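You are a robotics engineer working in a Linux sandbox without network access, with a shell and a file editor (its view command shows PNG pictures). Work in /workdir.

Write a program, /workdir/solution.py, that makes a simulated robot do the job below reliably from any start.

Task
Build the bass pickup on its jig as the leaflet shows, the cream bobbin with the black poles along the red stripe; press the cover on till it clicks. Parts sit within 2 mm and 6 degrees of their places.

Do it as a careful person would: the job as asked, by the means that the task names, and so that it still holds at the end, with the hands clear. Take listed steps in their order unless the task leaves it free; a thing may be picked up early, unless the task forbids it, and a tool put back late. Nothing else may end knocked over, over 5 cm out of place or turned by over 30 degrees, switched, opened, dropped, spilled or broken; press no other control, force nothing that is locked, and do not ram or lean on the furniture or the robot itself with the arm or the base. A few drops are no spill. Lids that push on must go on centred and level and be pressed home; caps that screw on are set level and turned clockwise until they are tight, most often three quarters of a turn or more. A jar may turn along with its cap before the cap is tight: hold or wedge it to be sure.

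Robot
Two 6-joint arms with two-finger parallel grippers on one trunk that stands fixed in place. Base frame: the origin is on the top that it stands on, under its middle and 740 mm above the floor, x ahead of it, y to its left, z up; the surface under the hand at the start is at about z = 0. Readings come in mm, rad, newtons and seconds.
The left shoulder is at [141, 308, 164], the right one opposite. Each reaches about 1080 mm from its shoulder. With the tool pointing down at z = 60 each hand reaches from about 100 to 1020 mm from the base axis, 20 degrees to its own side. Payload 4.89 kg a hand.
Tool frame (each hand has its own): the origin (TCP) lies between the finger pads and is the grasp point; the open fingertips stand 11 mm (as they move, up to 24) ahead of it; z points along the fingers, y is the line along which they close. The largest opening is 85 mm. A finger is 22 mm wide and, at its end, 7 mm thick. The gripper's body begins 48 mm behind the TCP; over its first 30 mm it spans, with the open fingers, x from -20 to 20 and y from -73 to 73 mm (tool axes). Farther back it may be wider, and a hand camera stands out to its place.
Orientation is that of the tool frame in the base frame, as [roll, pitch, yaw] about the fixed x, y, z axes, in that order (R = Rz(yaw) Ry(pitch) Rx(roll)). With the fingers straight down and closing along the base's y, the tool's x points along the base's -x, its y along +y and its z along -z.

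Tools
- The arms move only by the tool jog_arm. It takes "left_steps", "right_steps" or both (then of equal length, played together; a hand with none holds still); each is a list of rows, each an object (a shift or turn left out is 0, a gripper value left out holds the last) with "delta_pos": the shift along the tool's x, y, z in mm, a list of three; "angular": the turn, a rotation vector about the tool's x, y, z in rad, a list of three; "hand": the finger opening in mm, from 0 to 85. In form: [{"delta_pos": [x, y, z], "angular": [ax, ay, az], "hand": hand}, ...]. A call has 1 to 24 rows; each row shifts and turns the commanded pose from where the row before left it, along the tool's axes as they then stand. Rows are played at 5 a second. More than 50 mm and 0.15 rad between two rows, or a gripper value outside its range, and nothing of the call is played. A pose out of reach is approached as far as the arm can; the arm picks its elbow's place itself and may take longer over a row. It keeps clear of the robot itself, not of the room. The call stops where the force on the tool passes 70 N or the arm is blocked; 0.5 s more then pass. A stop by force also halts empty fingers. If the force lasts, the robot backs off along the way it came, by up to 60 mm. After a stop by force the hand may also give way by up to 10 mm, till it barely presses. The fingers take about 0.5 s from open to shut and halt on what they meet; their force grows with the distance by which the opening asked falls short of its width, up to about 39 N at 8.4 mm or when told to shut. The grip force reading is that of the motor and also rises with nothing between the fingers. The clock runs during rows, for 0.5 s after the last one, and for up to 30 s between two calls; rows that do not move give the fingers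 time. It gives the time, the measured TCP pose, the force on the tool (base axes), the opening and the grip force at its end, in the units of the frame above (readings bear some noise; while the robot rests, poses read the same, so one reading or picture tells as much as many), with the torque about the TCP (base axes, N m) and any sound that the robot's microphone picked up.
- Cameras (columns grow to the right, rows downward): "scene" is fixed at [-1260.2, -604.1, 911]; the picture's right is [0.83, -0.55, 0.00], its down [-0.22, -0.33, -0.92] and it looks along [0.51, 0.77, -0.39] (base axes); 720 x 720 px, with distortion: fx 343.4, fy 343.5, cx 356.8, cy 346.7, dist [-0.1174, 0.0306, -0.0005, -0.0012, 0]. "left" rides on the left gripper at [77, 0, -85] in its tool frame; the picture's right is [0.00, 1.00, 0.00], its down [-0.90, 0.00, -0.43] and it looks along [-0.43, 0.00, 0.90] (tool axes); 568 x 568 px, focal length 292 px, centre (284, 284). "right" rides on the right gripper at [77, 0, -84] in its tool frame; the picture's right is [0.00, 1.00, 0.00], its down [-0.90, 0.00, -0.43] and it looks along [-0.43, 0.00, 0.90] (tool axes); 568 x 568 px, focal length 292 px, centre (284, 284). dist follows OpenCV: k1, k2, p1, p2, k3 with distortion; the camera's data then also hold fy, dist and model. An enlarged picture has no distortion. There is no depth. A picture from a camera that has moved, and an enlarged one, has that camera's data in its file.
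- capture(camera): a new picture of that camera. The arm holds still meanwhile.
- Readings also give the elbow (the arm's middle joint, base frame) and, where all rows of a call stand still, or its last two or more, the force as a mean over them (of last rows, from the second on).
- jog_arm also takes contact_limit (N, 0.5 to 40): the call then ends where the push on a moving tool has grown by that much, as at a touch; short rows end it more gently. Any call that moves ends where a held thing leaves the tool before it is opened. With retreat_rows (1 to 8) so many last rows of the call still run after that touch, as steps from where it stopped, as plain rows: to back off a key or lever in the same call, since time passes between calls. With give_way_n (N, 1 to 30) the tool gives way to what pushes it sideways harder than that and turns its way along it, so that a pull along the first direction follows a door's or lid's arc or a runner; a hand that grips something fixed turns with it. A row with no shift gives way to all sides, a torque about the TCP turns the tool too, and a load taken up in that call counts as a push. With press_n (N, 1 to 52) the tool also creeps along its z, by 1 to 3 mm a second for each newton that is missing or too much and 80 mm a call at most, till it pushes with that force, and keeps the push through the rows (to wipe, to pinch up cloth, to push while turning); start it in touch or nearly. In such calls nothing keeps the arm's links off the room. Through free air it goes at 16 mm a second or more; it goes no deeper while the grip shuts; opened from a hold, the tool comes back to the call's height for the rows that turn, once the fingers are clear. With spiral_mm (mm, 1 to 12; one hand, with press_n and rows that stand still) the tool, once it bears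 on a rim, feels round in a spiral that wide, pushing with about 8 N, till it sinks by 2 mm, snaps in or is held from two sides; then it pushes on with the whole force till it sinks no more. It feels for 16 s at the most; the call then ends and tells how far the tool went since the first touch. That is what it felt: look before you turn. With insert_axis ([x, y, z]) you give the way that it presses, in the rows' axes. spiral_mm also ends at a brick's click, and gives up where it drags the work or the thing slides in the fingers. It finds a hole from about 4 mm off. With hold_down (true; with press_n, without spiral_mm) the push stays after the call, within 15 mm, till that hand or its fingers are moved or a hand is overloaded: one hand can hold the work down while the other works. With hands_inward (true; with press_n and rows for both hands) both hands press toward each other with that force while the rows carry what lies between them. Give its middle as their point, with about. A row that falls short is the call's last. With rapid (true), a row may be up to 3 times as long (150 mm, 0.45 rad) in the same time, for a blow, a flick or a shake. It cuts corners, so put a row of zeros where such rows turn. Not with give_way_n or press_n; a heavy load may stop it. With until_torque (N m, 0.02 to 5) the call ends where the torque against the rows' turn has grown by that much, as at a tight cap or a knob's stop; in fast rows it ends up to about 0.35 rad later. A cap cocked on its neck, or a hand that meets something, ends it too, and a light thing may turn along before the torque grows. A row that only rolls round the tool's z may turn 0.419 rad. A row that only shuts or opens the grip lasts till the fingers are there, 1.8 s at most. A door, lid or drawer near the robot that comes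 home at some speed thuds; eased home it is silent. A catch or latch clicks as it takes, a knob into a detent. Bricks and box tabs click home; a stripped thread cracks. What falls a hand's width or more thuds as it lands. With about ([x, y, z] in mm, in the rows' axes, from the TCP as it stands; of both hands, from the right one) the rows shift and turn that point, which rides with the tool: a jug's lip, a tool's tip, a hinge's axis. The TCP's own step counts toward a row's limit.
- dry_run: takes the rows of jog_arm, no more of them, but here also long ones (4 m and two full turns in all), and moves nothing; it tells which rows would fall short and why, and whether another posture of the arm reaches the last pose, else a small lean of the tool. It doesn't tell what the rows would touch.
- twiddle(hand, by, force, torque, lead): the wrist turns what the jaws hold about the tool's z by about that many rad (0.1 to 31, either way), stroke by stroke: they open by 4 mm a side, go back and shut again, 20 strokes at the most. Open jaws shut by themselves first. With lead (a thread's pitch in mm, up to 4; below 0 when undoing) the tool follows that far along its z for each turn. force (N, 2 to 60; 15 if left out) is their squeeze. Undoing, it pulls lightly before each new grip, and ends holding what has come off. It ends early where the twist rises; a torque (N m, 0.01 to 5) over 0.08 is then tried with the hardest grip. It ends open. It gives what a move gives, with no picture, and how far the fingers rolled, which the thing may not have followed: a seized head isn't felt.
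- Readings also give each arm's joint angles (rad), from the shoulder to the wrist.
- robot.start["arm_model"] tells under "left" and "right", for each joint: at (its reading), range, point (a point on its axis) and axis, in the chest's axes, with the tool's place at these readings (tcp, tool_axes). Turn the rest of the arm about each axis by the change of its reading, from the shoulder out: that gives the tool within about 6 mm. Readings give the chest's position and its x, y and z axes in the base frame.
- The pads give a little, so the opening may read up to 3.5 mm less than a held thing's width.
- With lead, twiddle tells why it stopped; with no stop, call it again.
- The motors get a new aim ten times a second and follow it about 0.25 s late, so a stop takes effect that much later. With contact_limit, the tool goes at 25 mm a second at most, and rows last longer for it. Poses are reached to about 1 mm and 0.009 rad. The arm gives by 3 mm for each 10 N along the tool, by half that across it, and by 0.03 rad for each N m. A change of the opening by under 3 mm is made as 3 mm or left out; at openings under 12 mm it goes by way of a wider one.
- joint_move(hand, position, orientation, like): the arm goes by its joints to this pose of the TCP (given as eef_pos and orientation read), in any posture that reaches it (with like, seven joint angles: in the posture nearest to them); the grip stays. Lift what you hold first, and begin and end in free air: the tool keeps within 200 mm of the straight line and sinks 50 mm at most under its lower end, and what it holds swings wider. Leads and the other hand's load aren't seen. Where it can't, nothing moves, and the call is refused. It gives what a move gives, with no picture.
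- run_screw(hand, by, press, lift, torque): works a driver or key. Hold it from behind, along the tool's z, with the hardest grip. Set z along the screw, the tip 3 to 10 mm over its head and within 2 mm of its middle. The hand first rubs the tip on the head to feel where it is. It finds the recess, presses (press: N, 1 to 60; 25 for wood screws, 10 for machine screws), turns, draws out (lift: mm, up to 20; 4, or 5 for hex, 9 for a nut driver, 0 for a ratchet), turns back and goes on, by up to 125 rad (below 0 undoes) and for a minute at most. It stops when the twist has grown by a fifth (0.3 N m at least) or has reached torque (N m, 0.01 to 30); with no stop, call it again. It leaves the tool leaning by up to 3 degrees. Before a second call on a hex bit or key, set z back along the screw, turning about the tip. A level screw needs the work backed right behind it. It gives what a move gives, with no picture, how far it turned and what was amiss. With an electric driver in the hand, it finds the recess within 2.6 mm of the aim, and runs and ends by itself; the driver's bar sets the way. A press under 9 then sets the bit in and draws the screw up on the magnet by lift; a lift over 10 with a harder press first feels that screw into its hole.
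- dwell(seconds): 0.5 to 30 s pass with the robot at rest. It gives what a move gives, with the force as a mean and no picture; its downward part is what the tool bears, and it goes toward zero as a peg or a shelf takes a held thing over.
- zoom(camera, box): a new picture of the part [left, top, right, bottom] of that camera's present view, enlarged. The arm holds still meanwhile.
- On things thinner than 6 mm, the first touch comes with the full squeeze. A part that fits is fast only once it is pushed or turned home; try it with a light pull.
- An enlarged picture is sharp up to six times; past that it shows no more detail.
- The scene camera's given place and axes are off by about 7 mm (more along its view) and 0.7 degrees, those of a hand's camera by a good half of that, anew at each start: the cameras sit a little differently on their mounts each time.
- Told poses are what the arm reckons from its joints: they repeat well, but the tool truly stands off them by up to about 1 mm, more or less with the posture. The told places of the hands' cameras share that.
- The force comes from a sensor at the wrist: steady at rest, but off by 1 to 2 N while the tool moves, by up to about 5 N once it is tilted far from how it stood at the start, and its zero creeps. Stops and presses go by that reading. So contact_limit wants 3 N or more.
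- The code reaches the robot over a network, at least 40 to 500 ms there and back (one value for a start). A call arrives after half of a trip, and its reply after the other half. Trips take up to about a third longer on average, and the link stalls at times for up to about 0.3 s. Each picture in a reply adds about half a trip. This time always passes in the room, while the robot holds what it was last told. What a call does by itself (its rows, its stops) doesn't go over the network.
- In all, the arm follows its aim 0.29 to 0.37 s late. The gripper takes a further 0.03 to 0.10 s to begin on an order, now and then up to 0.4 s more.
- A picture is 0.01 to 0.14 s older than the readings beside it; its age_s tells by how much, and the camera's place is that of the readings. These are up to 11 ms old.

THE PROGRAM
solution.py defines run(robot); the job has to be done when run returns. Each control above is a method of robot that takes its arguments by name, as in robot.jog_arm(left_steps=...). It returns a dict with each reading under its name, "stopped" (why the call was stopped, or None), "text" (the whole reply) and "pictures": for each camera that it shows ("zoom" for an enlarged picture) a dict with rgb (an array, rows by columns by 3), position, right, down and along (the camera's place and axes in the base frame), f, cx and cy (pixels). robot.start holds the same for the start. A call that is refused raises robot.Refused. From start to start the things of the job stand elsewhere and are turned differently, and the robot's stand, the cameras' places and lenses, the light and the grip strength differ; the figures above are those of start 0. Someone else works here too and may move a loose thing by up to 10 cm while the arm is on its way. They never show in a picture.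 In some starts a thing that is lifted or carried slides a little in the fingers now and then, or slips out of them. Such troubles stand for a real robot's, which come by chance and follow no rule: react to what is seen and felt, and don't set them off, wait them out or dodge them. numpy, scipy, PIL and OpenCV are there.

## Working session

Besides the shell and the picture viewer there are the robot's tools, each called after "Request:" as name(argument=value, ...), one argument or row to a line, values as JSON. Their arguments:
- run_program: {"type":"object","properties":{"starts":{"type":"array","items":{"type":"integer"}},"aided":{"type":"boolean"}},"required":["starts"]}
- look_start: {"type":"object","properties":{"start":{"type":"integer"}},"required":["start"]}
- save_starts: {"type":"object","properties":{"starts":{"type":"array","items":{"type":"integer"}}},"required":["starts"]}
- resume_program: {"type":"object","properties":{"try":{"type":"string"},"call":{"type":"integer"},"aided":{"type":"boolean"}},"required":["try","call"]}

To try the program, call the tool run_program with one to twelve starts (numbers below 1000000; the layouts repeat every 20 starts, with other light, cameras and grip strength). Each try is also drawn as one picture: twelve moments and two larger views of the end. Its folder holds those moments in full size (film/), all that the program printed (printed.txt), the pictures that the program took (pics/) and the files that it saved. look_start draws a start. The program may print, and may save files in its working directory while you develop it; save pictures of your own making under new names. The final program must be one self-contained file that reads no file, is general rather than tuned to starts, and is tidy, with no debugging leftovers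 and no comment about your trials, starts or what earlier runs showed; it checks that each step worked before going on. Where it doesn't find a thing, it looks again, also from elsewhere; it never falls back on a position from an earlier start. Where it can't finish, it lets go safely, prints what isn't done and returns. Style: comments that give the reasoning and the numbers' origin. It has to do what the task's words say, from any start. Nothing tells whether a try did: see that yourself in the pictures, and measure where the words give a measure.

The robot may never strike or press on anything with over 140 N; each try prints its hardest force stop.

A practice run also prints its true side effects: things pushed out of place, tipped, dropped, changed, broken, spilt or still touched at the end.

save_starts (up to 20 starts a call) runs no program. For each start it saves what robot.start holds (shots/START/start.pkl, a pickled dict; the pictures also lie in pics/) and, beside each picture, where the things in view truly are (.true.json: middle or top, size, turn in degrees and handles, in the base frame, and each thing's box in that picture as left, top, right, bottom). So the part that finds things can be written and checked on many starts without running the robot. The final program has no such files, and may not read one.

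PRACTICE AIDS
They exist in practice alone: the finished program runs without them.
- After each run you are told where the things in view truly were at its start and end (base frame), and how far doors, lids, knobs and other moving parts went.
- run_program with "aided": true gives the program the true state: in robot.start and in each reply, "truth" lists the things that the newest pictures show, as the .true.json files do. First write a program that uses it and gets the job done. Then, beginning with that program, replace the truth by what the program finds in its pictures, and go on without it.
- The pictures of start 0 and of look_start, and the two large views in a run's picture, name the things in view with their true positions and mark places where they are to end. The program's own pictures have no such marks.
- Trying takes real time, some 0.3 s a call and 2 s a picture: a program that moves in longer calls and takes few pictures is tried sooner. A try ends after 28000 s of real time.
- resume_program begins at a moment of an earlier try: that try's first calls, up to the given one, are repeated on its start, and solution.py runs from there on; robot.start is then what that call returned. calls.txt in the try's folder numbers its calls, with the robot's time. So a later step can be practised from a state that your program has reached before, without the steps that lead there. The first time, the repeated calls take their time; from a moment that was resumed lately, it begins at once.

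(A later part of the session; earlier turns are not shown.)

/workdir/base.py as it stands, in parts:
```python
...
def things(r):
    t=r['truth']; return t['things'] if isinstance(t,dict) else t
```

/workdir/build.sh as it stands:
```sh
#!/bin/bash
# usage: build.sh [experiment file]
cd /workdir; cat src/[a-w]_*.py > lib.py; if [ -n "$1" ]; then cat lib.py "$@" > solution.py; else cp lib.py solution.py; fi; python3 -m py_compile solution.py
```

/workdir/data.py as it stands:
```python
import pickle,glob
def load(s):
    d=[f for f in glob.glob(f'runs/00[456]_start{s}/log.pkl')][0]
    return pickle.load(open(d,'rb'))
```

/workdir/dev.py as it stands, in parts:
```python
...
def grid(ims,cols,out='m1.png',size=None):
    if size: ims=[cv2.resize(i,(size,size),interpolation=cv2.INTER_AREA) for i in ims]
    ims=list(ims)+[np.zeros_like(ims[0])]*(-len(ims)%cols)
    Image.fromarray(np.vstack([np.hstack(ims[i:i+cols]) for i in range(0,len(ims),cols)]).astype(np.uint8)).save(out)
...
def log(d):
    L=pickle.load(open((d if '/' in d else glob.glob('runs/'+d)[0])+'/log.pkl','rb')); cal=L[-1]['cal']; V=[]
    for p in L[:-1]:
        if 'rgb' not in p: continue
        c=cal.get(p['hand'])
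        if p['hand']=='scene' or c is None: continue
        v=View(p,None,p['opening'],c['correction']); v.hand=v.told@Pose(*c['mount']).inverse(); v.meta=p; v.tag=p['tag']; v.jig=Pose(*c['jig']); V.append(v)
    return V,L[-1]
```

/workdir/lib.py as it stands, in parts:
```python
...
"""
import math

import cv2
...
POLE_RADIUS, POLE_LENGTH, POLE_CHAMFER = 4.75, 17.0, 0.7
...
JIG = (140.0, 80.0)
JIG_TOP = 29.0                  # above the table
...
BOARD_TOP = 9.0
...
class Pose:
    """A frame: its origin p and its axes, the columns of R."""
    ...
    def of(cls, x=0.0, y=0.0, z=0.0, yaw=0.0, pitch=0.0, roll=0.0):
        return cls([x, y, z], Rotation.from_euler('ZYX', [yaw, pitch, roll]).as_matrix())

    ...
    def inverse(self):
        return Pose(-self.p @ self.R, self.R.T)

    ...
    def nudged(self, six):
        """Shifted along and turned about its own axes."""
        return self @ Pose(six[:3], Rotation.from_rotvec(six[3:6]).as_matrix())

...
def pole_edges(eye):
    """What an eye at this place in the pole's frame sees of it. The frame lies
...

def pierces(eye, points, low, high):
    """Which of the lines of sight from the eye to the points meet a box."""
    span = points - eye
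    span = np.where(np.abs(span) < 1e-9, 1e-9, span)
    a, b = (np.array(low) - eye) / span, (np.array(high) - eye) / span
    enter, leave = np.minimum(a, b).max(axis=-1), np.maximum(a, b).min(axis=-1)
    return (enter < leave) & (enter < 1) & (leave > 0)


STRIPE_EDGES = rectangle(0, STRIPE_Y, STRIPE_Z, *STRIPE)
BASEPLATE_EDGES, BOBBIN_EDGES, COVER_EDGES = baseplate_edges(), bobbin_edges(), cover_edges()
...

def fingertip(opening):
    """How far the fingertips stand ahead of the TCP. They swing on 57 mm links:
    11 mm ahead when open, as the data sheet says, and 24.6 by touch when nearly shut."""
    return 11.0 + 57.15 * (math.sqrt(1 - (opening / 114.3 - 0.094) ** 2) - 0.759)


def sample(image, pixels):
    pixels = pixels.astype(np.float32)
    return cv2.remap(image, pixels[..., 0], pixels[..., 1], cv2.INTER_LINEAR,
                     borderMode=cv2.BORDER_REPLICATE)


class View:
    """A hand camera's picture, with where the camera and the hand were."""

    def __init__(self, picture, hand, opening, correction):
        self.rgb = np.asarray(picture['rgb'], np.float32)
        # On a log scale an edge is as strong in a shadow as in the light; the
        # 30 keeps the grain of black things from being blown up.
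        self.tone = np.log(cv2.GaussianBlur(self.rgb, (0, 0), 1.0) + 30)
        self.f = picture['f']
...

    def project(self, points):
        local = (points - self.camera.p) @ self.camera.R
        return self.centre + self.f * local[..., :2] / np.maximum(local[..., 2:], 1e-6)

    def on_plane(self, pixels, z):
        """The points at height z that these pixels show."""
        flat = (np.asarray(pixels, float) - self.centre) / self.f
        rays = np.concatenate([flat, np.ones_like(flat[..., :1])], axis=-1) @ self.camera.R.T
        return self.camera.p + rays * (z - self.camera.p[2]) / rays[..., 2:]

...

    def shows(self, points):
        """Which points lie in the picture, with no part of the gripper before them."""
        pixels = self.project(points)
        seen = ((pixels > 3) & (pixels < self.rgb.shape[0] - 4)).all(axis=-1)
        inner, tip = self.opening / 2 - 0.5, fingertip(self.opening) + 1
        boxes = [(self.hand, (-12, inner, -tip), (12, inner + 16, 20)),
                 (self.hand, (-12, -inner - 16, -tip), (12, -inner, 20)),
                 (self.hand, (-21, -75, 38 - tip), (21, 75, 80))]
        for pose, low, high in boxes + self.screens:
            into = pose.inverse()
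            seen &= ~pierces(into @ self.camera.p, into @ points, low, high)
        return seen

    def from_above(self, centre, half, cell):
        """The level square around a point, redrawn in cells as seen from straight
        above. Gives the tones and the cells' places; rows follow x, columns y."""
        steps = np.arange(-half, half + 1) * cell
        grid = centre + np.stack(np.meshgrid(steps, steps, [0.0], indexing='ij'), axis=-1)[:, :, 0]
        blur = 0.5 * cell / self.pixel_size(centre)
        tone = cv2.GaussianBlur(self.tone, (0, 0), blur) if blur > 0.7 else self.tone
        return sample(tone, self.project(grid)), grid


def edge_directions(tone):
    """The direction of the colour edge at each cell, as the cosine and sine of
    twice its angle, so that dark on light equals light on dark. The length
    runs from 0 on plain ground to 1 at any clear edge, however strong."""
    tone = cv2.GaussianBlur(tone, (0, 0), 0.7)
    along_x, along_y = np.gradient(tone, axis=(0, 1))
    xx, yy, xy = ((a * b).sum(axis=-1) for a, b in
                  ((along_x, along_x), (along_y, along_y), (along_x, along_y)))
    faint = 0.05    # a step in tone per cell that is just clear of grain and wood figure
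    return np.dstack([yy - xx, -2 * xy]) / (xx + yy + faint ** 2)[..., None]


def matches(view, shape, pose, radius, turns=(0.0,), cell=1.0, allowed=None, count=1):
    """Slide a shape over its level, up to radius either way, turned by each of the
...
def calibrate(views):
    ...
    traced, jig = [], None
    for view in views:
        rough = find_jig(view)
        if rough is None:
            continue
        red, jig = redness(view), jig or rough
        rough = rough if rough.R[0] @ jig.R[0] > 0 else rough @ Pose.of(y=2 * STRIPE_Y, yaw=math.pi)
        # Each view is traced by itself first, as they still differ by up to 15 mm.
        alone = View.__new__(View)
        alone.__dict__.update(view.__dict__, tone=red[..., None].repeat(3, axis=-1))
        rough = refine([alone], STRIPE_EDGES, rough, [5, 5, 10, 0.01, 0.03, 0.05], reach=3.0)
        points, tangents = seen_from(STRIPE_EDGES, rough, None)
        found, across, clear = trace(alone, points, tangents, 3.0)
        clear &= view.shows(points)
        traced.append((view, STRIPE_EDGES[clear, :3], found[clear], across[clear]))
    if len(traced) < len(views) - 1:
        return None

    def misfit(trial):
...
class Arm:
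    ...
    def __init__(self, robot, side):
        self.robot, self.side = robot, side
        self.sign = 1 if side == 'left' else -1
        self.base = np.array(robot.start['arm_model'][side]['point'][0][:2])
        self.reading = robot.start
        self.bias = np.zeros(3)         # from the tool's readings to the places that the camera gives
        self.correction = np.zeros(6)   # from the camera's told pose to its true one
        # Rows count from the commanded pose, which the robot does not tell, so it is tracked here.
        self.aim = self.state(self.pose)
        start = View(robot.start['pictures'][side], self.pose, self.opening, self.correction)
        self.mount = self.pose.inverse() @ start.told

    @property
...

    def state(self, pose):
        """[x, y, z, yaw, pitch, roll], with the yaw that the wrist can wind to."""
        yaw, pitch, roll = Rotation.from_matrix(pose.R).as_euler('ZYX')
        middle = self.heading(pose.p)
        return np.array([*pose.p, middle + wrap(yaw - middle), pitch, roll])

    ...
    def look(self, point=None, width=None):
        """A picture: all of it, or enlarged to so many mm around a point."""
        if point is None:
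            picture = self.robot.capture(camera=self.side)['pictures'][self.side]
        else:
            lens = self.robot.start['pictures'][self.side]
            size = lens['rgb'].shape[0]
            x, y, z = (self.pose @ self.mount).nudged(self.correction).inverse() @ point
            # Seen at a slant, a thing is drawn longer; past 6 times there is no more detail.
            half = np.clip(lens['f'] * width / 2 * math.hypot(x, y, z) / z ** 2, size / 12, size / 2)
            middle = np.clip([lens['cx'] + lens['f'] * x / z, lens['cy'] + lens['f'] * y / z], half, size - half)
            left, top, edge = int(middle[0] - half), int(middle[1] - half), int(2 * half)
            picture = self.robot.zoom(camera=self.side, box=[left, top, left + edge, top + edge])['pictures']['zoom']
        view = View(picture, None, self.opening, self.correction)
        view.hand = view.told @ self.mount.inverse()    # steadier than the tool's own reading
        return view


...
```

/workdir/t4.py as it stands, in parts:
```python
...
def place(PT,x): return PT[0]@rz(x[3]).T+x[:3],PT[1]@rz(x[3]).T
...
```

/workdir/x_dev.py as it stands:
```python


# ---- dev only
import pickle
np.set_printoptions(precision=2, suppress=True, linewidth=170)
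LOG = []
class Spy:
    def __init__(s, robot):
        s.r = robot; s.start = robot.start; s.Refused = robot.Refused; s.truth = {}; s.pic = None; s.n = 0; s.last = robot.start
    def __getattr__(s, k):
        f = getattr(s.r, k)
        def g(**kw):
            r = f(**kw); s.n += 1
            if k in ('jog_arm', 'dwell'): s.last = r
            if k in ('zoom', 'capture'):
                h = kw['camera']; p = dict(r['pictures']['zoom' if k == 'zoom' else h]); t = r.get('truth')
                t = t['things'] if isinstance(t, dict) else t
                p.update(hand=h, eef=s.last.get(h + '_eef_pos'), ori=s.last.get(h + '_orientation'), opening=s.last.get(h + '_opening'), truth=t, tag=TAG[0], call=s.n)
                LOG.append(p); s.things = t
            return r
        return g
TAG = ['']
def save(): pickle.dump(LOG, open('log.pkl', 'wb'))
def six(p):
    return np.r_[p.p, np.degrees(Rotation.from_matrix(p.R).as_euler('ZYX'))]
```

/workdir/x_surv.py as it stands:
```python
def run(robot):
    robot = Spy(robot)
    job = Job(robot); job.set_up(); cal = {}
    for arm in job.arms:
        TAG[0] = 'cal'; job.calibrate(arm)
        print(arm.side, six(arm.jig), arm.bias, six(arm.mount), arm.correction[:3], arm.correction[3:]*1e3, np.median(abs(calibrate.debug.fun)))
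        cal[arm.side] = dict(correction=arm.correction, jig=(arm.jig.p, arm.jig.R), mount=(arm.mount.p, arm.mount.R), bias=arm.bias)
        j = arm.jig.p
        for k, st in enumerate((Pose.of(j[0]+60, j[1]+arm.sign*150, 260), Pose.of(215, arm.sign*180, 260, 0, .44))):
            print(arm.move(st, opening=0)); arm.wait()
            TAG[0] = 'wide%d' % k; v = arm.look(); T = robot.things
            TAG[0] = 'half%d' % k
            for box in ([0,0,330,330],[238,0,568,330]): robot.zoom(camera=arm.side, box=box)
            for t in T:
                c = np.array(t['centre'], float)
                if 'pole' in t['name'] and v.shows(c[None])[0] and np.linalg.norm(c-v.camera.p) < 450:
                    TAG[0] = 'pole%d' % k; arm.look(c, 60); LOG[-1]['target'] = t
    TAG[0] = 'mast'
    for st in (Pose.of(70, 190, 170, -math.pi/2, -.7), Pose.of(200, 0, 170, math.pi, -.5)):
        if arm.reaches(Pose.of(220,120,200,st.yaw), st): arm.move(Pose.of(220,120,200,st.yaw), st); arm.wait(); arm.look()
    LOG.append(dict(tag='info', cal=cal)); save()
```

View /workdir/m1.png

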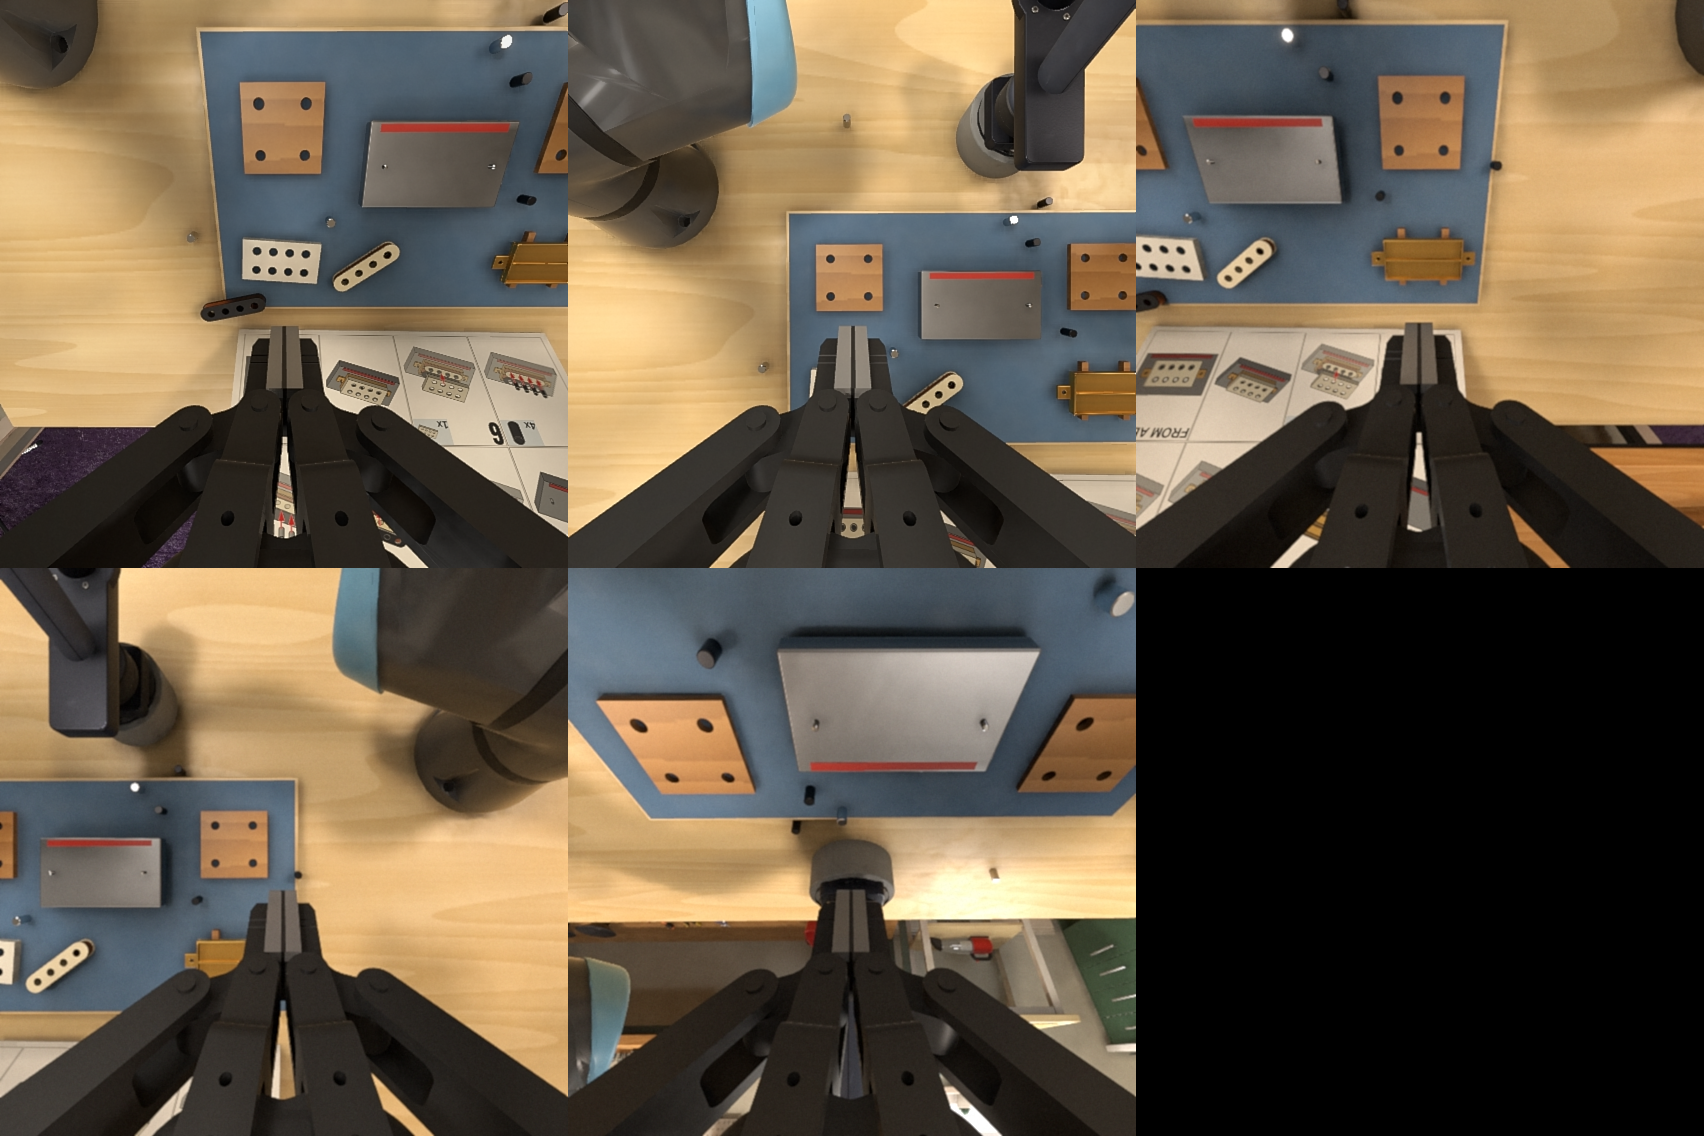

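```bash
cd /workdir && sed -i 's/^        print(arm.side, six.*$//; s/print(arm.move(st, opening=0))/arm.move(st, opening=0) or print("short")/' x_surv.py && ./build.sh x_dev.py x_surv.py && python3 -c "
from dev import *
V,_=log('009_start33'); W=[v for v in V if v.tag=='wide1']
for z in (100,110,120,130):
  print(z,W[0].on_plane([[449,168],[516,166],[447,60]],z)[:,:2].ravel(),W[1].on_plane([[50,164],[118,168]],z)[:,:2].ravel())
for z in (40,50,60):print(z,W[0].on_plane([[390,140],[430,177]],z)[:,:2].ravel(),W[1].on_plane([[178,145]],z)[:,:2].ravel())
print(W[0].on_plane([[150,190],[100,247]],0),W[1].on_plane([[415,190],[470,245]],0))
"
```

```text
100 [ 75.08 -30.28  73.58  30.27 -22.04 -32.17] [ 72.81 -31.25  76.55  30.69]
110 [ 78.91 -35.92  77.47  22.34 -14.56 -37.73] [ 76.92 -23.23  80.52  36.38]
120 [ 82.74 -41.56  81.35  14.42  -7.07 -43.3 ] [ 81.03 -15.2   84.49  42.07]
130 [ 86.56 -47.2   85.24   6.5    0.42 -48.87] [85.14 -7.18 88.46 47.76]
40 [ 20.82 -61.84  61.97 -17.5 ] [27.2  63.58]
50 [ 25.61 -65.47  65.49 -22.49] [31.95 67.21]
60 [ 30.4  -69.1   69.02 -27.48] [36.71 70.83]
[[  62.32 -347.18    0.  ]
 [ 133.23 -410.48    0.  ]] [[ 65.01 345.7    0.  ]
 [133.91 414.39   0.  ]]
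```

Request:
run_program(
  starts=[20,23,30,31,32,34,35,37],
  aided=true,
)

```text
start 20: the program ran to its end; ended at 103 s after 83 calls; force stops 0; side effects: none; picture: runs/010_start20/film.png
truly, at the start (base frame, mm): brass baseplate middle [310.0, 225.0, 22.0], turned -90.0 degrees; cream wound bobbin middle [290.0, 70.0, 16.0], turned -93.0 degrees; black pole piece middle [246.0, 329.0, 9.0], turned -68.0 degrees; black pole piece middle [290.0, 317.0, 9.0], turned 93.0 degrees; black wound bobbin middle [340.0, 70.0, 16.0], turned -87.0 degrees; silver pole piece middle [286.0, -228.0, 9.0], turned -149.0 degrees; silver pole piece middle [326.0, -207.0, 9.0], turned -51.0 degrees; pickup cover middle [317.0, -132.0, 14.0], turned -21.0 degrees; leaflet middle [493.0, 65.0, 133.0], turned -91.0 degrees; blue parts board middle [235.0, 70.0, 9.0], turned -90.0 degrees; pickup jig middle [205.0, 70.0, 23.0], turned -90.0 degrees; drum tension gauge middle [760.0, 260.0, 112.0], turned -90.0 degrees
truly, at the end (base frame, mm): brass baseplate middle [310.0, 225.0, 22.0], turned -90.0 degrees; cream wound bobbin middle [290.0, 70.0, 16.0], turned -93.0 degrees; black pole piece middle [41.0, 100.0, 9.0], turned -1.0 degrees; black pole piece middle [94.0, 90.0, 18.0], turned 8.0 degrees; black wound bobbin middle [340.0, 70.0, 16.0], turned -87.0 degrees; silver pole piece middle [154.0, -189.0, 9.0], turned 158.0 degrees; silver pole piece middle [97.0, 142.0, 18.0], turned 107.0 degrees; pickup cover middle [317.0, -132.0, 14.0], turned -21.0 degrees; pickup jig middle [205.0, 70.0, 23.0], turned -90.0 degrees; blue parts board middle [235.0, 70.0, 9.0], turned -90.0 degrees; leaflet middle [493.0, 65.0, 133.0], turned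 -91.0 degrees

start 23: the program ran to its end; ended at 102 s after 92 calls; force stops 0; side effects: none; picture: runs/010_start23/film.png
truly, at the start (base frame, mm): brass baseplate middle [310.0, 225.0, 22.0], turned -90.0 degrees; cream wound bobbin middle [346.0, -27.0, 16.0], turned 21.0 degrees; black pole piece middle [220.0, -39.0, 18.0], turned 37.0 degrees; black pole piece middle [232.0, 312.0, 5.0], turned 180.0 degrees; black wound bobbin middle [373.0, 89.0, 16.0], turned -92.0 degrees; silver pole piece middle [231.0, -89.0, 14.0], turned -90.0 degrees; silver pole piece middle [180.0, -31.0, 18.0], turned 162.0 degrees; pickup cover middle [287.0, -139.0, 14.0], turned 174.0 degrees; leaflet middle [508.0, 79.0, 133.0], turned -89.0 degrees; drum key middle [729.0, 399.0, 66.0], turned -70.0 degrees; blue parts board middle [235.0, 70.0, 9.0], turned -90.0 degrees; pickup jig middle [205.0, 70.0, 23.0], turned -90.0 degrees; drum tension gauge middle [760.0, 260.0, 112.0], turned -90.0 degrees
truly, at the end (base frame, mm): brass baseplate middle [310.0, 225.0, 22.0], turned -90.0 degrees; cream wound bobbin middle [346.0, -27.0, 16.0], turned 21.0 degrees; black pole piece middle [220.0, -39.0, 18.0], turned 37.0 degrees; black pole piece middle [75.0, 148.0, 5.0], turned 88.0 degrees; black wound bobbin middle [373.0, 89.0, 16.0], turned -92.0 degrees; silver pole piece middle [101.0, 16.0, 18.0], turned 14.0 degrees; silver pole piece middle [231.0, -89.0, 14.0], turned -90.0 degrees; silver pole piece middle [115.0, 113.0, 18.0], turned 36.0 degrees; silver pole piece middle [180.0, -31.0, 18.0], turned 162.0 degrees; pickup cover middle [287.0, -139.0, 14.0], turned 174.0 degrees; pickup jig middle [205.0, 70.0, 23.0],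 turned -90.0 degrees; blue parts board middle [235.0, 70.0, 9.0], turned -90.0 degrees; leaflet middle [508.0, 79.0, 133.0], turned -89.0 degrees

start 30: the program ran to its end; ended at 114 s after 86 calls; force stops 0; side effects: none; picture: runs/010_start30/film.png
truly, at the start (base frame, mm): brass baseplate middle [360.0, 225.0, 22.0], turned -90.0 degrees; cream wound bobbin middle [340.0, 70.0, 16.0], turned -93.0 degrees; black pole piece middle [300.0, 273.0, 18.0], turned 51.0 degrees; black pole piece middle [187.0, 292.0, 18.0], turned 81.0 degrees; black pole piece middle [285.0, -37.0, 18.0], turned -61.0 degrees; black wound bobbin middle [390.0, 70.0, 16.0], turned -87.0 degrees; silver pole piece middle [191.0, -194.0, 9.0], turned -160.0 degrees; silver pole piece middle [315.0, -27.0, 18.0], turned -107.0 degrees; silver pole piece middle [229.0, -29.0, 18.0], turned -65.0 degrees; pickup cover middle [329.0, -115.0, 14.0], turned -136.0 degrees; leaflet middle [564.0, 97.0, 133.0], turned -88.0 degrees; pickup jig middle [255.0, 70.0, 23.0], turned -90.0 degrees; blue parts board middle [285.0, 70.0, 9.0], turned -90.0 degrees; drum key middle [779.0, 399.0, 66.0], turned -70.0 degrees; glockenspiel middle [840.0, 700.0, 80.0], turned -90.0 degrees
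truly, at the end (base frame, mm): brass baseplate middle [360.0, 225.0, 22.0], turned -90.0 degrees; black pole piece middle [88.0, 108.0, 9.0], turned 174.0 degrees; black pole piece middle [285.0, -37.0, 18.0], turned -61.0 degrees; silver pole piece middle [191.0, -194.0, 9.0], turned -160.0 degrees; silver pole piece middle [128.0, 138.0, 5.0], turned -89.0 degrees; silver pole piece middle [229.0, -29.0, 18.0], turned -65.0 degrees; pickup cover middle [329.0, -115.0, 14.0], turned -136.0 degrees; pickup jig middle [255.0, 70.0, 23.0], turned -90.0 degrees; blue parts board middle [285.0, 70.0, 9.0], turned -90.0 degrees; leaflet middle [564.0, 97.0, 133.0], turned -88.0 degrees

start 31: the program ran to its end; ended at 94 s after 85 calls; force stops 0; side effects: none; picture: runs/010_start31/film.png
truly, at the start (base frame, mm): brass baseplate middle [310.0, 175.0, 22.0], turned -90.0 degrees; cream wound bobbin middle [371.0, 126.0, 16.0], turned -98.0 degrees; black pole piece middle [349.0, 294.0, 9.0], turned -50.0 degrees; black wound bobbin middle [340.0, 20.0, 16.0], turned -87.0 degrees; pickup cover middle [334.0, -114.0, 14.0], turned -170.0 degrees; leaflet middle [505.0, 20.0, 133.0], turned -90.0 degrees; board wiper middle [750.0, -50.0, 75.0], turned -10.0 degrees; drum key middle [729.0, 349.0, 66.0], turned -70.0 degrees; drum tension gauge middle [760.0, 210.0, 112.0], turned -90.0 degrees; glockenspiel middle [790.0, 650.0, 80.0], turned -90.0 degrees
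truly, at the end (base frame, mm): brass baseplate middle [310.0, 175.0, 22.0], turned -90.0 degrees; cream wound bobbin middle [371.0, 126.0, 16.0], turned -98.0 degrees; black pole piece middle [43.0, 203.0, 9.0], turned 30.0 degrees; black pole piece middle [81.0, 12.0, 9.0], turned -157.0 degrees; black pole piece middle [221.0, 156.0, 18.0], turned 87.0 degrees; black wound bobbin middle [340.0, 20.0, 16.0], turned -87.0 degrees; silver pole piece middle [113.0, -34.0, 18.0], turned 21.0 degrees; silver pole piece middle [124.0, -191.0, 18.0], turned -19.0 degrees; pickup jig middle [205.0, 20.0, 23.0], turned -90.0 degrees; blue parts board middle [235.0, 20.0, 9.0], turned -90.0 degrees; leaflet middle [505.0, 20.0, 133.0], turned -90.0 degrees

start 32: the program ran to its end; ended at 90 s after 82 calls; force stops 0; side effects: none; picture: runs/010_start32/film.png
truly, at the start (base frame, mm): brass baseplate middle [360.0, 125.0, 22.0], turned -90.0 degrees; cream wound bobbin middle [340.0, -30.0, 16.0], turned -93.0 degrees; black pole piece middle [404.0, 212.0, 5.0], turned 179.0 degrees; black wound bobbin middle [405.0, -78.0, 16.0], turned 101.0 degrees; pickup cover middle [394.0, -246.0, 12.0], turned -170.0 degrees; leaflet middle [555.0, -30.0, 133.0], turned -90.0 degrees; board wiper middle [800.0, -100.0, 75.0], turned -10.0 degrees; drum key middle [779.0, 299.0, 66.0], turned -70.0 degrees; drum tension gauge middle [810.0, 160.0, 112.0], turned -90.0 degrees
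truly, at the end (base frame, mm): brass baseplate middle [360.0, 125.0, 22.0], turned -90.0 degrees; black pole piece middle [75.0, -40.0, 9.0], turned -92.0 degrees; black pole piece middle [404.0, 212.0, 5.0], turned 179.0 degrees; black pole piece middle [156.0, -110.0, 18.0], turned 52.0 degrees; black wound bobbin middle [405.0, -78.0, 16.0], turned 101.0 degrees; silver pole piece middle [155.0, 122.0, 18.0], turned 51.0 degrees; silver pole piece middle [373.0, -324.0, 9.0], turned -132.0 degrees; pickup cover middle [394.0, -246.0, 12.0], turned -170.0 degrees; pickup jig middle [255.0, -30.0, 23.0], turned -90.0 degrees; blue parts board middle [285.0, -30.0, 9.0], turned -90.0 degrees; leaflet middle [555.0, -30.0, 133.0], turned -90.0 degrees

start 34: the program ran to its end; ended at 102 s after 89 calls; force stops 0; side effects: none; picture: runs/010_start34/film.png
truly, at the start (base frame, mm): brass baseplate middle [410.0, 125.0, 22.0], turned -90.0 degrees; cream wound bobbin middle [477.0, 48.0, 16.0], turned 89.0 degrees; black pole piece middle [310.0, 64.0, 18.0], turned -147.0 degrees; black pole piece middle [454.0, 251.0, 9.0], turned 106.0 degrees; black wound bobbin middle [431.0, -29.0, 16.0], turned -87.0 degrees; silver pole piece middle [361.0, -175.0, 18.0], turned -23.0 degrees; silver pole piece middle [452.0, -324.0, 9.0], turned -52.0 degrees; pickup cover middle [434.0, -189.0, 14.0], turned 145.0 degrees; leaflet middle [608.0, -55.0, 133.0], turned -89.0 degrees; drum key middle [829.0, 299.0, 66.0], turned -70.0 degrees; drum tension gauge middle [860.0, 160.0, 112.0], turned -90.0 degrees; blue parts board middle [335.0, -30.0, 9.0], turned -90.0 degrees; pickup jig middle [305.0, -30.0, 23.0], turned -90.0 degrees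; board wiper middle [850.0, -100.0, 75.0], turned -10.0 degrees
truly, at the end (base frame, mm): brass baseplate middle [410.0, 125.0, 22.0], turned -90.0 degrees; cream wound bobbin middle [477.0, 48.0, 16.0], turned 89.0 degrees; black pole piece middle [178.0, 46.0, 5.0], turned 91.0 degrees; black pole piece middle [204.0, 81.0, 18.0], turned 49.0 degrees; black wound bobbin middle [431.0, -29.0, 16.0], turned -87.0 degrees; silver pole piece middle [232.0, 51.0, 18.0], turned -128.0 degrees; silver pole piece middle [361.0, -175.0, 18.0], turned -23.0 degrees; silver pole piece middle [181.0, -110.0, 9.0], turned 3.0 degrees; silver pole piece middle [452.0, -324.0, 9.0], turned -52.0 degrees; pickup cover middle [434.0, -189.0, 14.0], turned 145.0 degrees; pickup jig middle [305.0, -30.0, 23.0], turned -90.0 degrees; blue parts board middle [335.0, -30.0, 9.0], turned -90.0 degrees; leaflet middle [608.0, -55.0, 133.0], turned -89.0 degrees

start 35: the program ran to its end; ended at 102 s after 82 calls; force stops 0; side effects: none; picture: runs/010_start35/film.png
truly, at the start (base frame, mm): brass baseplate middle [410.0, 225.0, 22.0], turned -90.0 degrees; cream wound bobbin middle [401.0, 19.0, 16.0], turned 175.0 degrees; black wound bobbin middle [473.0, 36.0, 16.0], turned -87.0 degrees; silver pole piece middle [348.0, -214.0, 9.0], turned 5.0 degrees; silver pole piece middle [352.0, -181.0, 9.0], turned 98.0 degrees; pickup cover middle [444.0, -71.0, 14.0], turned -139.0 degrees; leaflet middle [608.0, 61.0, 133.0], turned -91.0 degrees; blue parts board middle [335.0, 70.0, 9.0], turned -90.0 degrees; drum key middle [829.0, 399.0, 66.0], turned -70.0 degrees; pickup jig middle [305.0, 70.0, 23.0], turned -90.0 degrees; drum tension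 gauge middle [860.0, 260.0, 112.0], turned -90.0 degrees
truly, at the end (base frame, mm): brass baseplate middle [410.0, 225.0, 22.0], turned -90.0 degrees; cream wound bobbin middle [401.0, 19.0, 16.0], turned 175.0 degrees; black pole piece middle [268.0, -137.0, 18.0], turned 151.0 degrees; black wound bobbin middle [473.0, 36.0, 16.0], turned -87.0 degrees; silver pole piece middle [132.0, 57.0, 9.0], turned 54.0 degrees; silver pole piece middle [348.0, -214.0, 9.0], turned 5.0 degrees; silver pole piece middle [229.0, -24.0, 14.0], turned 11.0 degrees; silver pole piece middle [352.0, -181.0, 9.0], turned 98.0 degrees; pickup cover middle [444.0, -71.0, 14.0], turned -139.0 degrees; pickup jig middle [305.0, 70.0, 23.0], turned -90.0 degrees; blue parts board middle [335.0, 70.0, 9.0], turned -90.0 degrees; leaflet middle [608.0, 61.0, 133.0], turned -91.0 degrees

start 37: the program ran to its end; ended at 94 s after 83 calls; force stops 0; side effects: none; picture: runs/010_start37/film.png
truly, at the start (base frame, mm): brass baseplate middle [360.0, 175.0, 22.0], turned -90.0 degrees; cream wound bobbin middle [340.0, 20.0, 16.0], turned -93.0 degrees; black wound bobbin middle [406.0, 31.0, 16.0], turned 48.0 degrees; pickup cover middle [370.0, -95.0, 14.0], turned -120.0 degrees; leaflet middle [563.0, 20.0, 133.0], turned -92.0 degrees; drum key middle [779.0, 349.0, 66.0], turned -70.0 degrees; board wiper middle [800.0, -50.0, 75.0], turned -10.0 degrees; drum tension gauge middle [810.0, 210.0, 112.0], turned -90.0 degrees; blue parts board middle [285.0, 20.0, 9.0], turned -90.0 degrees
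truly, at the end (base frame, mm): brass baseplate middle [360.0, 175.0, 22.0], turned -90.0 degrees; cream wound bobbin middle [340.0, 20.0, 16.0], turned -93.0 degrees; black pole piece middle [99.0, 30.0, 9.0], turned 61.0 degrees; black pole piece middle [134.0, 195.0, 9.0], turned -28.0 degrees; silver pole piece middle [61.0, 116.0, 9.0], turned -170.0 degrees; silver pole piece middle [154.0, -86.0, 18.0], turned -20.0 degrees; pickup cover middle [370.0, -95.0, 14.0], turned -120.0 degrees; pickup jig middle [255.0, 20.0, 23.0], turned -90.0 degrees; blue parts board middle [285.0, 20.0, 9.0], turned -90.0 degrees; leaflet middle [563.0, 20.0, 133.0], turned -92.0 degrees
```

```bash
cd /workdir
python3 -c "
from dev import *
ims=[]
for d in sorted(glob.glob('runs/009*')+glob.glob('runs/010*')):
  V,_=log(d)
  ims+=[v for v in V if v.tag[:4]=='pole']
print(len(ims))
S=[v.rgb[100:468,100:468] for v in ims if 'silver' in v.meta['target']['name']]
B=[v.rgb[100:468,100:468] for v in ims if 'black' in v.meta['target']['name']]
print(len(S),len(B))
grid(S[::1][:70]+B[::3][:28],14,size=128)
"
```

```text
202
101 101
```

View /workdir/m1.png

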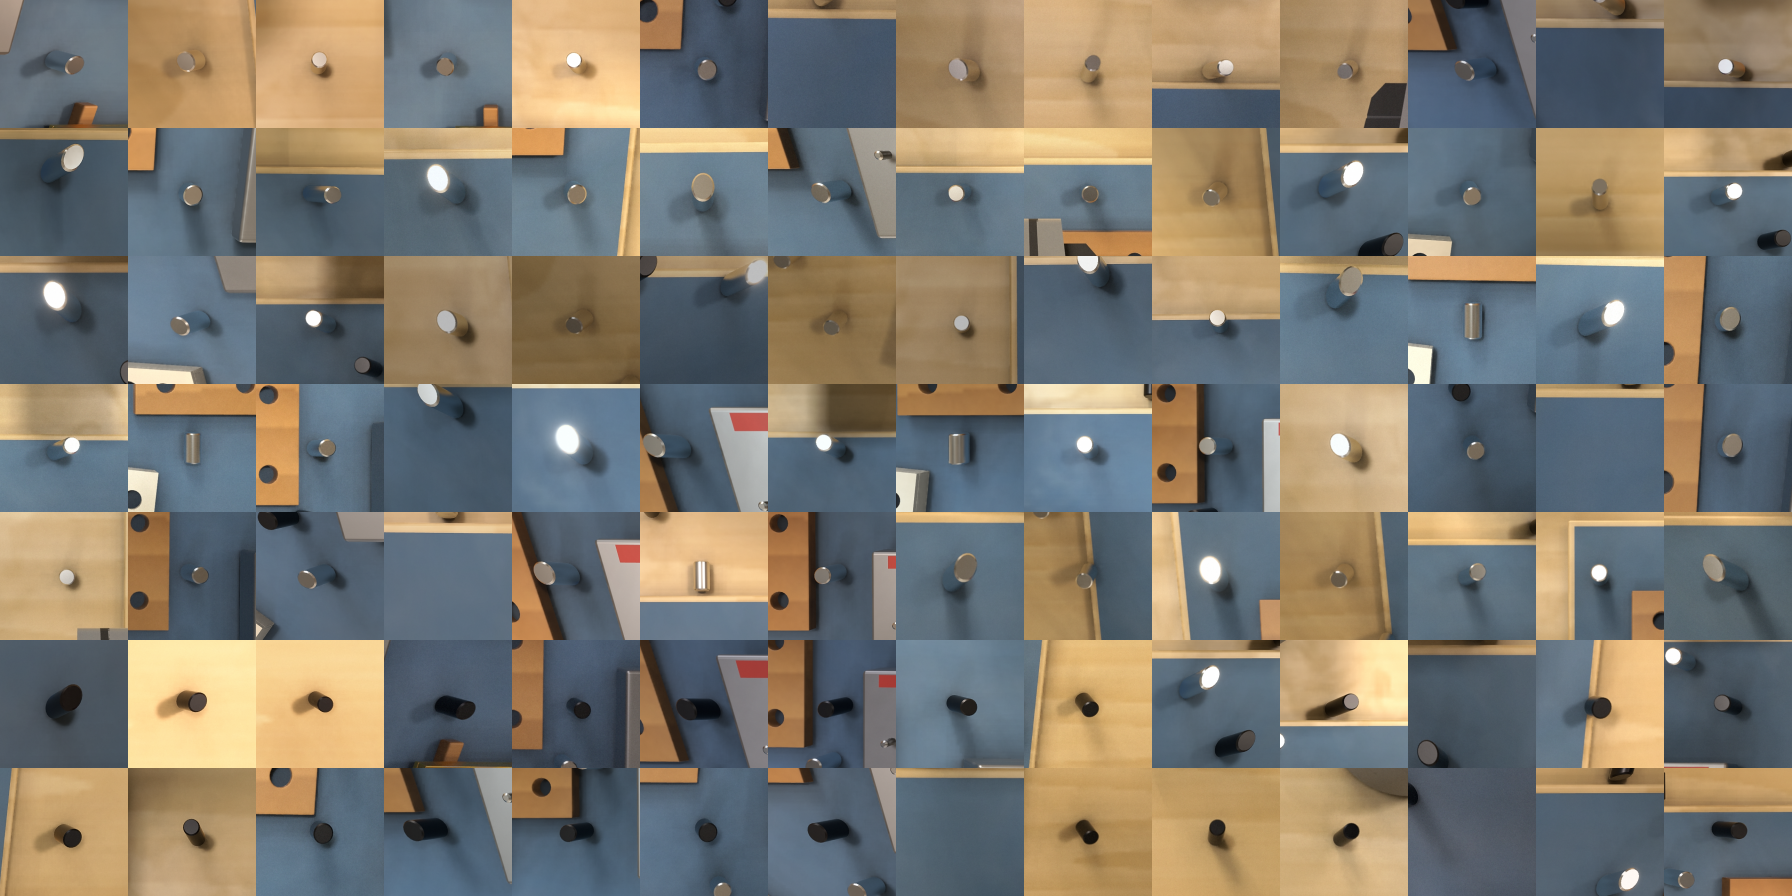

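```bash
cd /workdir && python3 - <<'E'
s=open('src/b_geometry.py').read()
a=s.index('def pierces('); b=s.index('STRIPE_EDGES =')
s=s[:a]+'''class Box:
    """A block, given by two corners in some frame."""

    def __init__(self, frame, low, high):
        self.pose = frame @ Pose.of(*np.add(low, high) / 2)
        self.half = np.abs(np.subtract(high, low)) / 2

    def lattice(self, counts, grown=0.0):
        axes = [np.linspace(-half, half, count) for half, count in zip(self.half + grown, counts)]
        return self.pose @ np.stack(np.meshgrid(*axes), axis=-1).reshape(-1, 3)

    def distance(self, points):
        """How far each point is outside the block; below zero inside it."""
        beyond = np.abs(self.pose.inverse() @ points) - self.half
        return np.linalg.norm(np.maximum(beyond, 0), axis=-1) + np.minimum(beyond.max(axis=-1), 0)


'''+s[b:]
s=s.replace('''STRIPE_EDGES =''','''def fingertip(opening):
    """How far the fingertips stand ahead of the TCP. They swing on 57 mm links:
    11 mm ahead when open, as the data sheet says, and 24.6 by touch when nearly shut."""
    return 11.0 + 57.15 * (math.sqrt(1 - (opening / 114.3 - 0.094) ** 2) - 0.759)


def finger_boxes(hand, opening):
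    """The pads, the fingers behind them and their links."""
    inner, tip = opening / 2, -fingertip(opening)
    boxes = []
    for side in (-1, 1):
        boxes += [Box(hand, (-11, side * inner, tip), (11, side * (inner + 7.5), tip + 7)),
                  Box(hand, (-11, side * inner, tip + 7), (11, side * (inner + 14), tip + 41)),
                  Box(hand, (-19, 0, tip + 41), (19, side * (inner / 2 + 42), tip + 62)),
                  Box(hand, (-20, 0, tip + 62), (20, side * 73, 80))]
    return boxes


STRIPE_EDGES =''')
open('src/b_geometry.py','w').write(s)

s=open('src/c_vision.py').read()
a=s.index('def fingertip('); b=s.index('def sample(')
s=s[:a]+s[b:]
a=s.index('class View:'); b=s.index('    def project(')
s=s[:a]+'''def told_pose(picture):
    axes = np.array([picture['right'], picture['down'], picture['along']]).T
    return Pose(picture['position'], Rotation.from_matrix(axes).as_matrix())


class View:
    """A hand camera's picture, with the pose that it was taken from."""

    def __init__(self, picture, correction):
        self.rgb = np.asarray(picture['rgb'], np.float32)
        # On a log scale an edge is as strong in a shadow as in the light; the
        # 30 keeps the grain of black things from being blown up.
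        self.tone = np.log(cv2.GaussianBlur(self.rgb, (0, 0), 1.0) + 30)
        self.f = picture['f']
        self.centre = np.array([picture['cx'], picture['cy']]) - 0.5
        self.told = told_pose(picture)
        self.camera = self.told.nudged(correction)
        self.open = np.zeros(self.rgb.shape[:2], np.uint8)    # 1 where the picture is to be used
        self.open[3:-3, 3:-3] = 1

    def without(self, boxes, grown=1.0):
        """The same view, blind where these blocks show in it."""
        other = copy.copy(self)
        other.open = self.open.copy()
        for box in boxes:
            points = box.lattice((5, 5, 5), grown)
            points = points[(points - self.camera.p) @ self.camera.R[:, 2] > 15]
            if len(points):
                cv2.fillConvexPoly(other.open, cv2.convexHull(np.rint(self.project(points)).astype(np.int32)), 0)
        return other

'''+s[b:]
a=s.index('    def shows('); b=s.index('    def from_above(')
s=s[:a]+'''    def shows(self, points):
        column, row = np.moveaxis(np.clip(np.rint(self.project(points)), 0, len(self.open) - 1), -1, 0)
        return self.open[row.astype(int), column.astype(int)] > 0

'''+s[b:]
s=s.replace("faint = 0.05","faint = 0.03")
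open('src/c_vision.py','w').write(s)

s=open('src/a_head.py').read()
s=s.replace("import math\n","import copy\nimport math\n")
open('src/a_head.py','w').write(s)

s=open('src/d_finding.py').read()
s=s.replace('''        alone = View.__new__(View)
        alone.__dict__.update(view.__dict__, tone=red[..., None].repeat(3, axis=-1))
''','''        alone = copy.copy(view)
        alone.tone = red[..., None].repeat(3, axis=-1)
''')
open('src/d_finding.py','w').write(s)

s=open('src/e_arm.py').read()
s=s.replace('''        start = View(robot.start['pictures'][side], self.pose, self.opening, self.correction)
        self.mount = self.pose.inverse() @ start.told
''','''        self.mount = self.pose.inverse() @ told_pose(robot.start['pictures'][side])
''')
s=s.replace('''        view = View(picture, None, self.opening, self.correction)
        view.hand = view.told @ self.mount.inverse()    # steadier than the tool's own reading
        return view
''','''        view = View(picture, self.correction)
        view.hand = view.told @ self.mount.inverse()    # steadier than the tool's own reading
        return view.without(finger_boxes(view.hand, self.opening))
''')
s=s.replace('''    def state(self, pose):''','''    def boxes(self):
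        """Its foot and the shoulder's housing, which swings round with the first joint."""
        frame = Pose.of(*self.base, 0, -self.sign * self.reading[self.side + '_joint angles'][0])
        return [Box(frame, (-70, -70, 0), (70, 70, 100)),
                Box(frame, (-75, self.sign * 75, 85), (75, -self.sign * 215, 245))]

    def state(self, pose):''')
open('src/e_arm.py','w').write(s)
E
cat > src/d_bench.py <<'E'


# --------------------------------------------------------------- the bench

class Bench:
    """All that stands fixed: the parts board with the jig, the leaflet and the mast.
    The figures are those of the board, measured from its jig."""

    BOARD = ((-230, -115), (230, 175))
    LEAFLET_FOOT = 188.0        # it leans away from there, 265 high over 193

    def __init__(self, jig):
        self.frame = Pose([*jig.p[:2], 0], jig.R)
        (x0, y0), (x1, y1) = self.BOARD

        def block(low, high):
            return Box(self.frame, low, high)

        self.board = block((x0, y0, -50), (x1, y1, BOARD_TOP))
        self.table = Box(Pose.of(), (-2000, -2000, -100), (2000, 2000, 0))
        self.rim = [block((x0, y0, 0), (x1, y0 + 3, BOARD_TOP)), block((x0, y1 - 3, 0), (x1, y1, BOARD_TOP)),
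                    block((x0, y0, 0), (x0 + 3, y1, BOARD_TOP)), block((x1 - 3, y0, 0), (x1, y1, BOARD_TOP))]
        self.jig = block((-JIG[0] / 2, -JIG[1] / 2, BOARD_TOP), (JIG[0] / 2, JIG[1] / 2, JIG_TOP))
        self.holders = [block((side * 112, -83, BOARD_TOP), (side * 192, -3, 17)) for side in (-1, 1)]
        self.rests = [block((x - 4, 73, BOARD_TOP), (x + 4, 137, 17)) for x in (-179, -131)]
        slope = self.frame @ Pose.of(y=self.LEAFLET_FOOT, roll=math.atan2(265, 193))
        self.leaflet = Box(slope, (-245, 0, -150), (245, 330, 0))
        self.mast = [Box(Pose.of(yaw=turn), (-62, -26, 0), (62, 26, 45)) for turn in np.arange(4) * math.pi / 4]
        self.mast += [Box(Pose.of(), (-50, -45, 0), (45, 45, 95)), Box(Pose.of(), (-60, -28, 90), (78, 28, 106)),
                      Box(Pose.of(), (-40, -22, 0), (35, 22, 900))]
        self.fixtures = [self.jig, *self.holders, *self.rests, self.leaflet, *self.mast]

    def grounds(self, point, doubt=0.0):
        """The heights that something at this place may rest on, the likelier first."""
        outside = self.board.distance(np.array([*point[:2], -20]))
        heights = [BOARD_TOP, 0.0] if outside < 0 else [0.0, BOARD_TOP]
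        return heights if abs(outside) < doubt else heights[:1]
E
cat >> src/d_finding.py <<'E'


def pole_top_edges(eye):
    """A standing pole's top alone: the side of a silver one mirrors the ground and hardly shows."""
    edges = pole_edges(eye)
    return edges[edges[:, 2] >= POLE_LENGTH / 2 - POLE_CHAMFER - 1e-6]


def pole_guesses(place, ground):
    """(shape, pose, turns) for a pole that stands, and for one that lies, at a place."""
    return ((pole_top_edges, Pose.of(*place[:2], ground + POLE_LENGTH / 2), (0.0,)),
            (pole_edges, Pose.of(*place[:2], ground + POLE_RADIUS, pitch=math.pi / 2), np.arange(18) * math.pi / 18))


def pole_candidates(view, bench):
    """(score, place) of all that may be a pole, in a view that is blind to the known things."""
    found, tile = [], 90
    corners = np.array([[i, j, 0] for i in (-1, 0, 1) for j in (-1, 0, 1)]) * tile / 2
    for x in np.arange(-90, 600, tile):
        for y in np.arange(-540, 600, tile):
            middle = np.array([x, y, 0.0])
            # Beyond 50 degrees from the plumb line the picture gets too coarse.
            near = np.linalg.norm((middle - view.camera.p)[:2]) < 1.2 * view.camera.p[2]
            if near and view.shows(middle + corners).any():
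                for shape, pose, turns in pole_guesses(middle, bench.grounds(middle)[0]):
                    found += [(score, at.p) for score, at in matches(view, shape, pose, tile / 2, turns[::2], count=4)]
    return [candidate for candidate in found if candidate[0] > 0.2]
E
cat src/[a-w]_*.py > lib.py
python3 - <<'E'
s=open('/workdir/dev.py').read()
s=s.replace("v=View(p,None,p['opening'],c['correction']); v.hand=v.told@Pose(*c['mount']).inverse();","v=View(p,c['correction']); v.hand=v.told@Pose(*c['mount']).inverse(); v=v.without(finger_boxes(v.hand,p['opening']));")
s+='''
def alltruth(V):
    T=[]
    for v in V:
        for t in v.meta['truth'] or []:
            if not any(u['name']==t['name'] and np.linalg.norm(np.subtract(u['centre'],t['centre']))<3 for u in T): T.append(t)
    return T
def tbox(t): return Box(Pose.of(*t['centre'],math.radians(t['yaw'])),-np.array(t['size'])/2,np.array(t['size'])/2)
def armboxes(v):
    out=[]
    for sg in(1,-1):
        base=np.array([60,420.*sg]); mine=(v.meta['hand']=='left')==(sg==1)
        p=(v.hand@[0,0,140])[:2] if mine else np.array([430,500*sg]); x,y=p-base
        h=math.atan2(y,x)+sg*math.asin(135/math.hypot(x,y)); f=Pose.of(*base,0,h)
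        out+=[Box(f,(-70,-70,0),(70,70,100)),Box(f,(-75,sg*75,85),(75,-sg*215,245))]
    return out
DIRS=sorted(glob.glob('runs/009*')+glob.glob('runs/010*'))
'''
open('/workdir/dev.py','w').write(s)
E
cat > t15.py <<'E'
from dev import *
V,_=log('009_start33'); T=alltruth(V); ims=[]
for v in V:
  if v.tag[:4]=='half':
    B=Bench(v.jig); w=v.without(B.fixtures+B.rim+armboxes(v)+[tbox(t) for t in T if any(k in t['name'] for k in('bobbin','cover','basepl'))],2)
    im=v.rgb.copy(); im[w.open==0]=im[w.open==0]*.6+[90,0,90]; ims.append(im.clip(0,255))
grid(ims,4,size=440)
E
python3 t15.py
```

```text
(no output)
```

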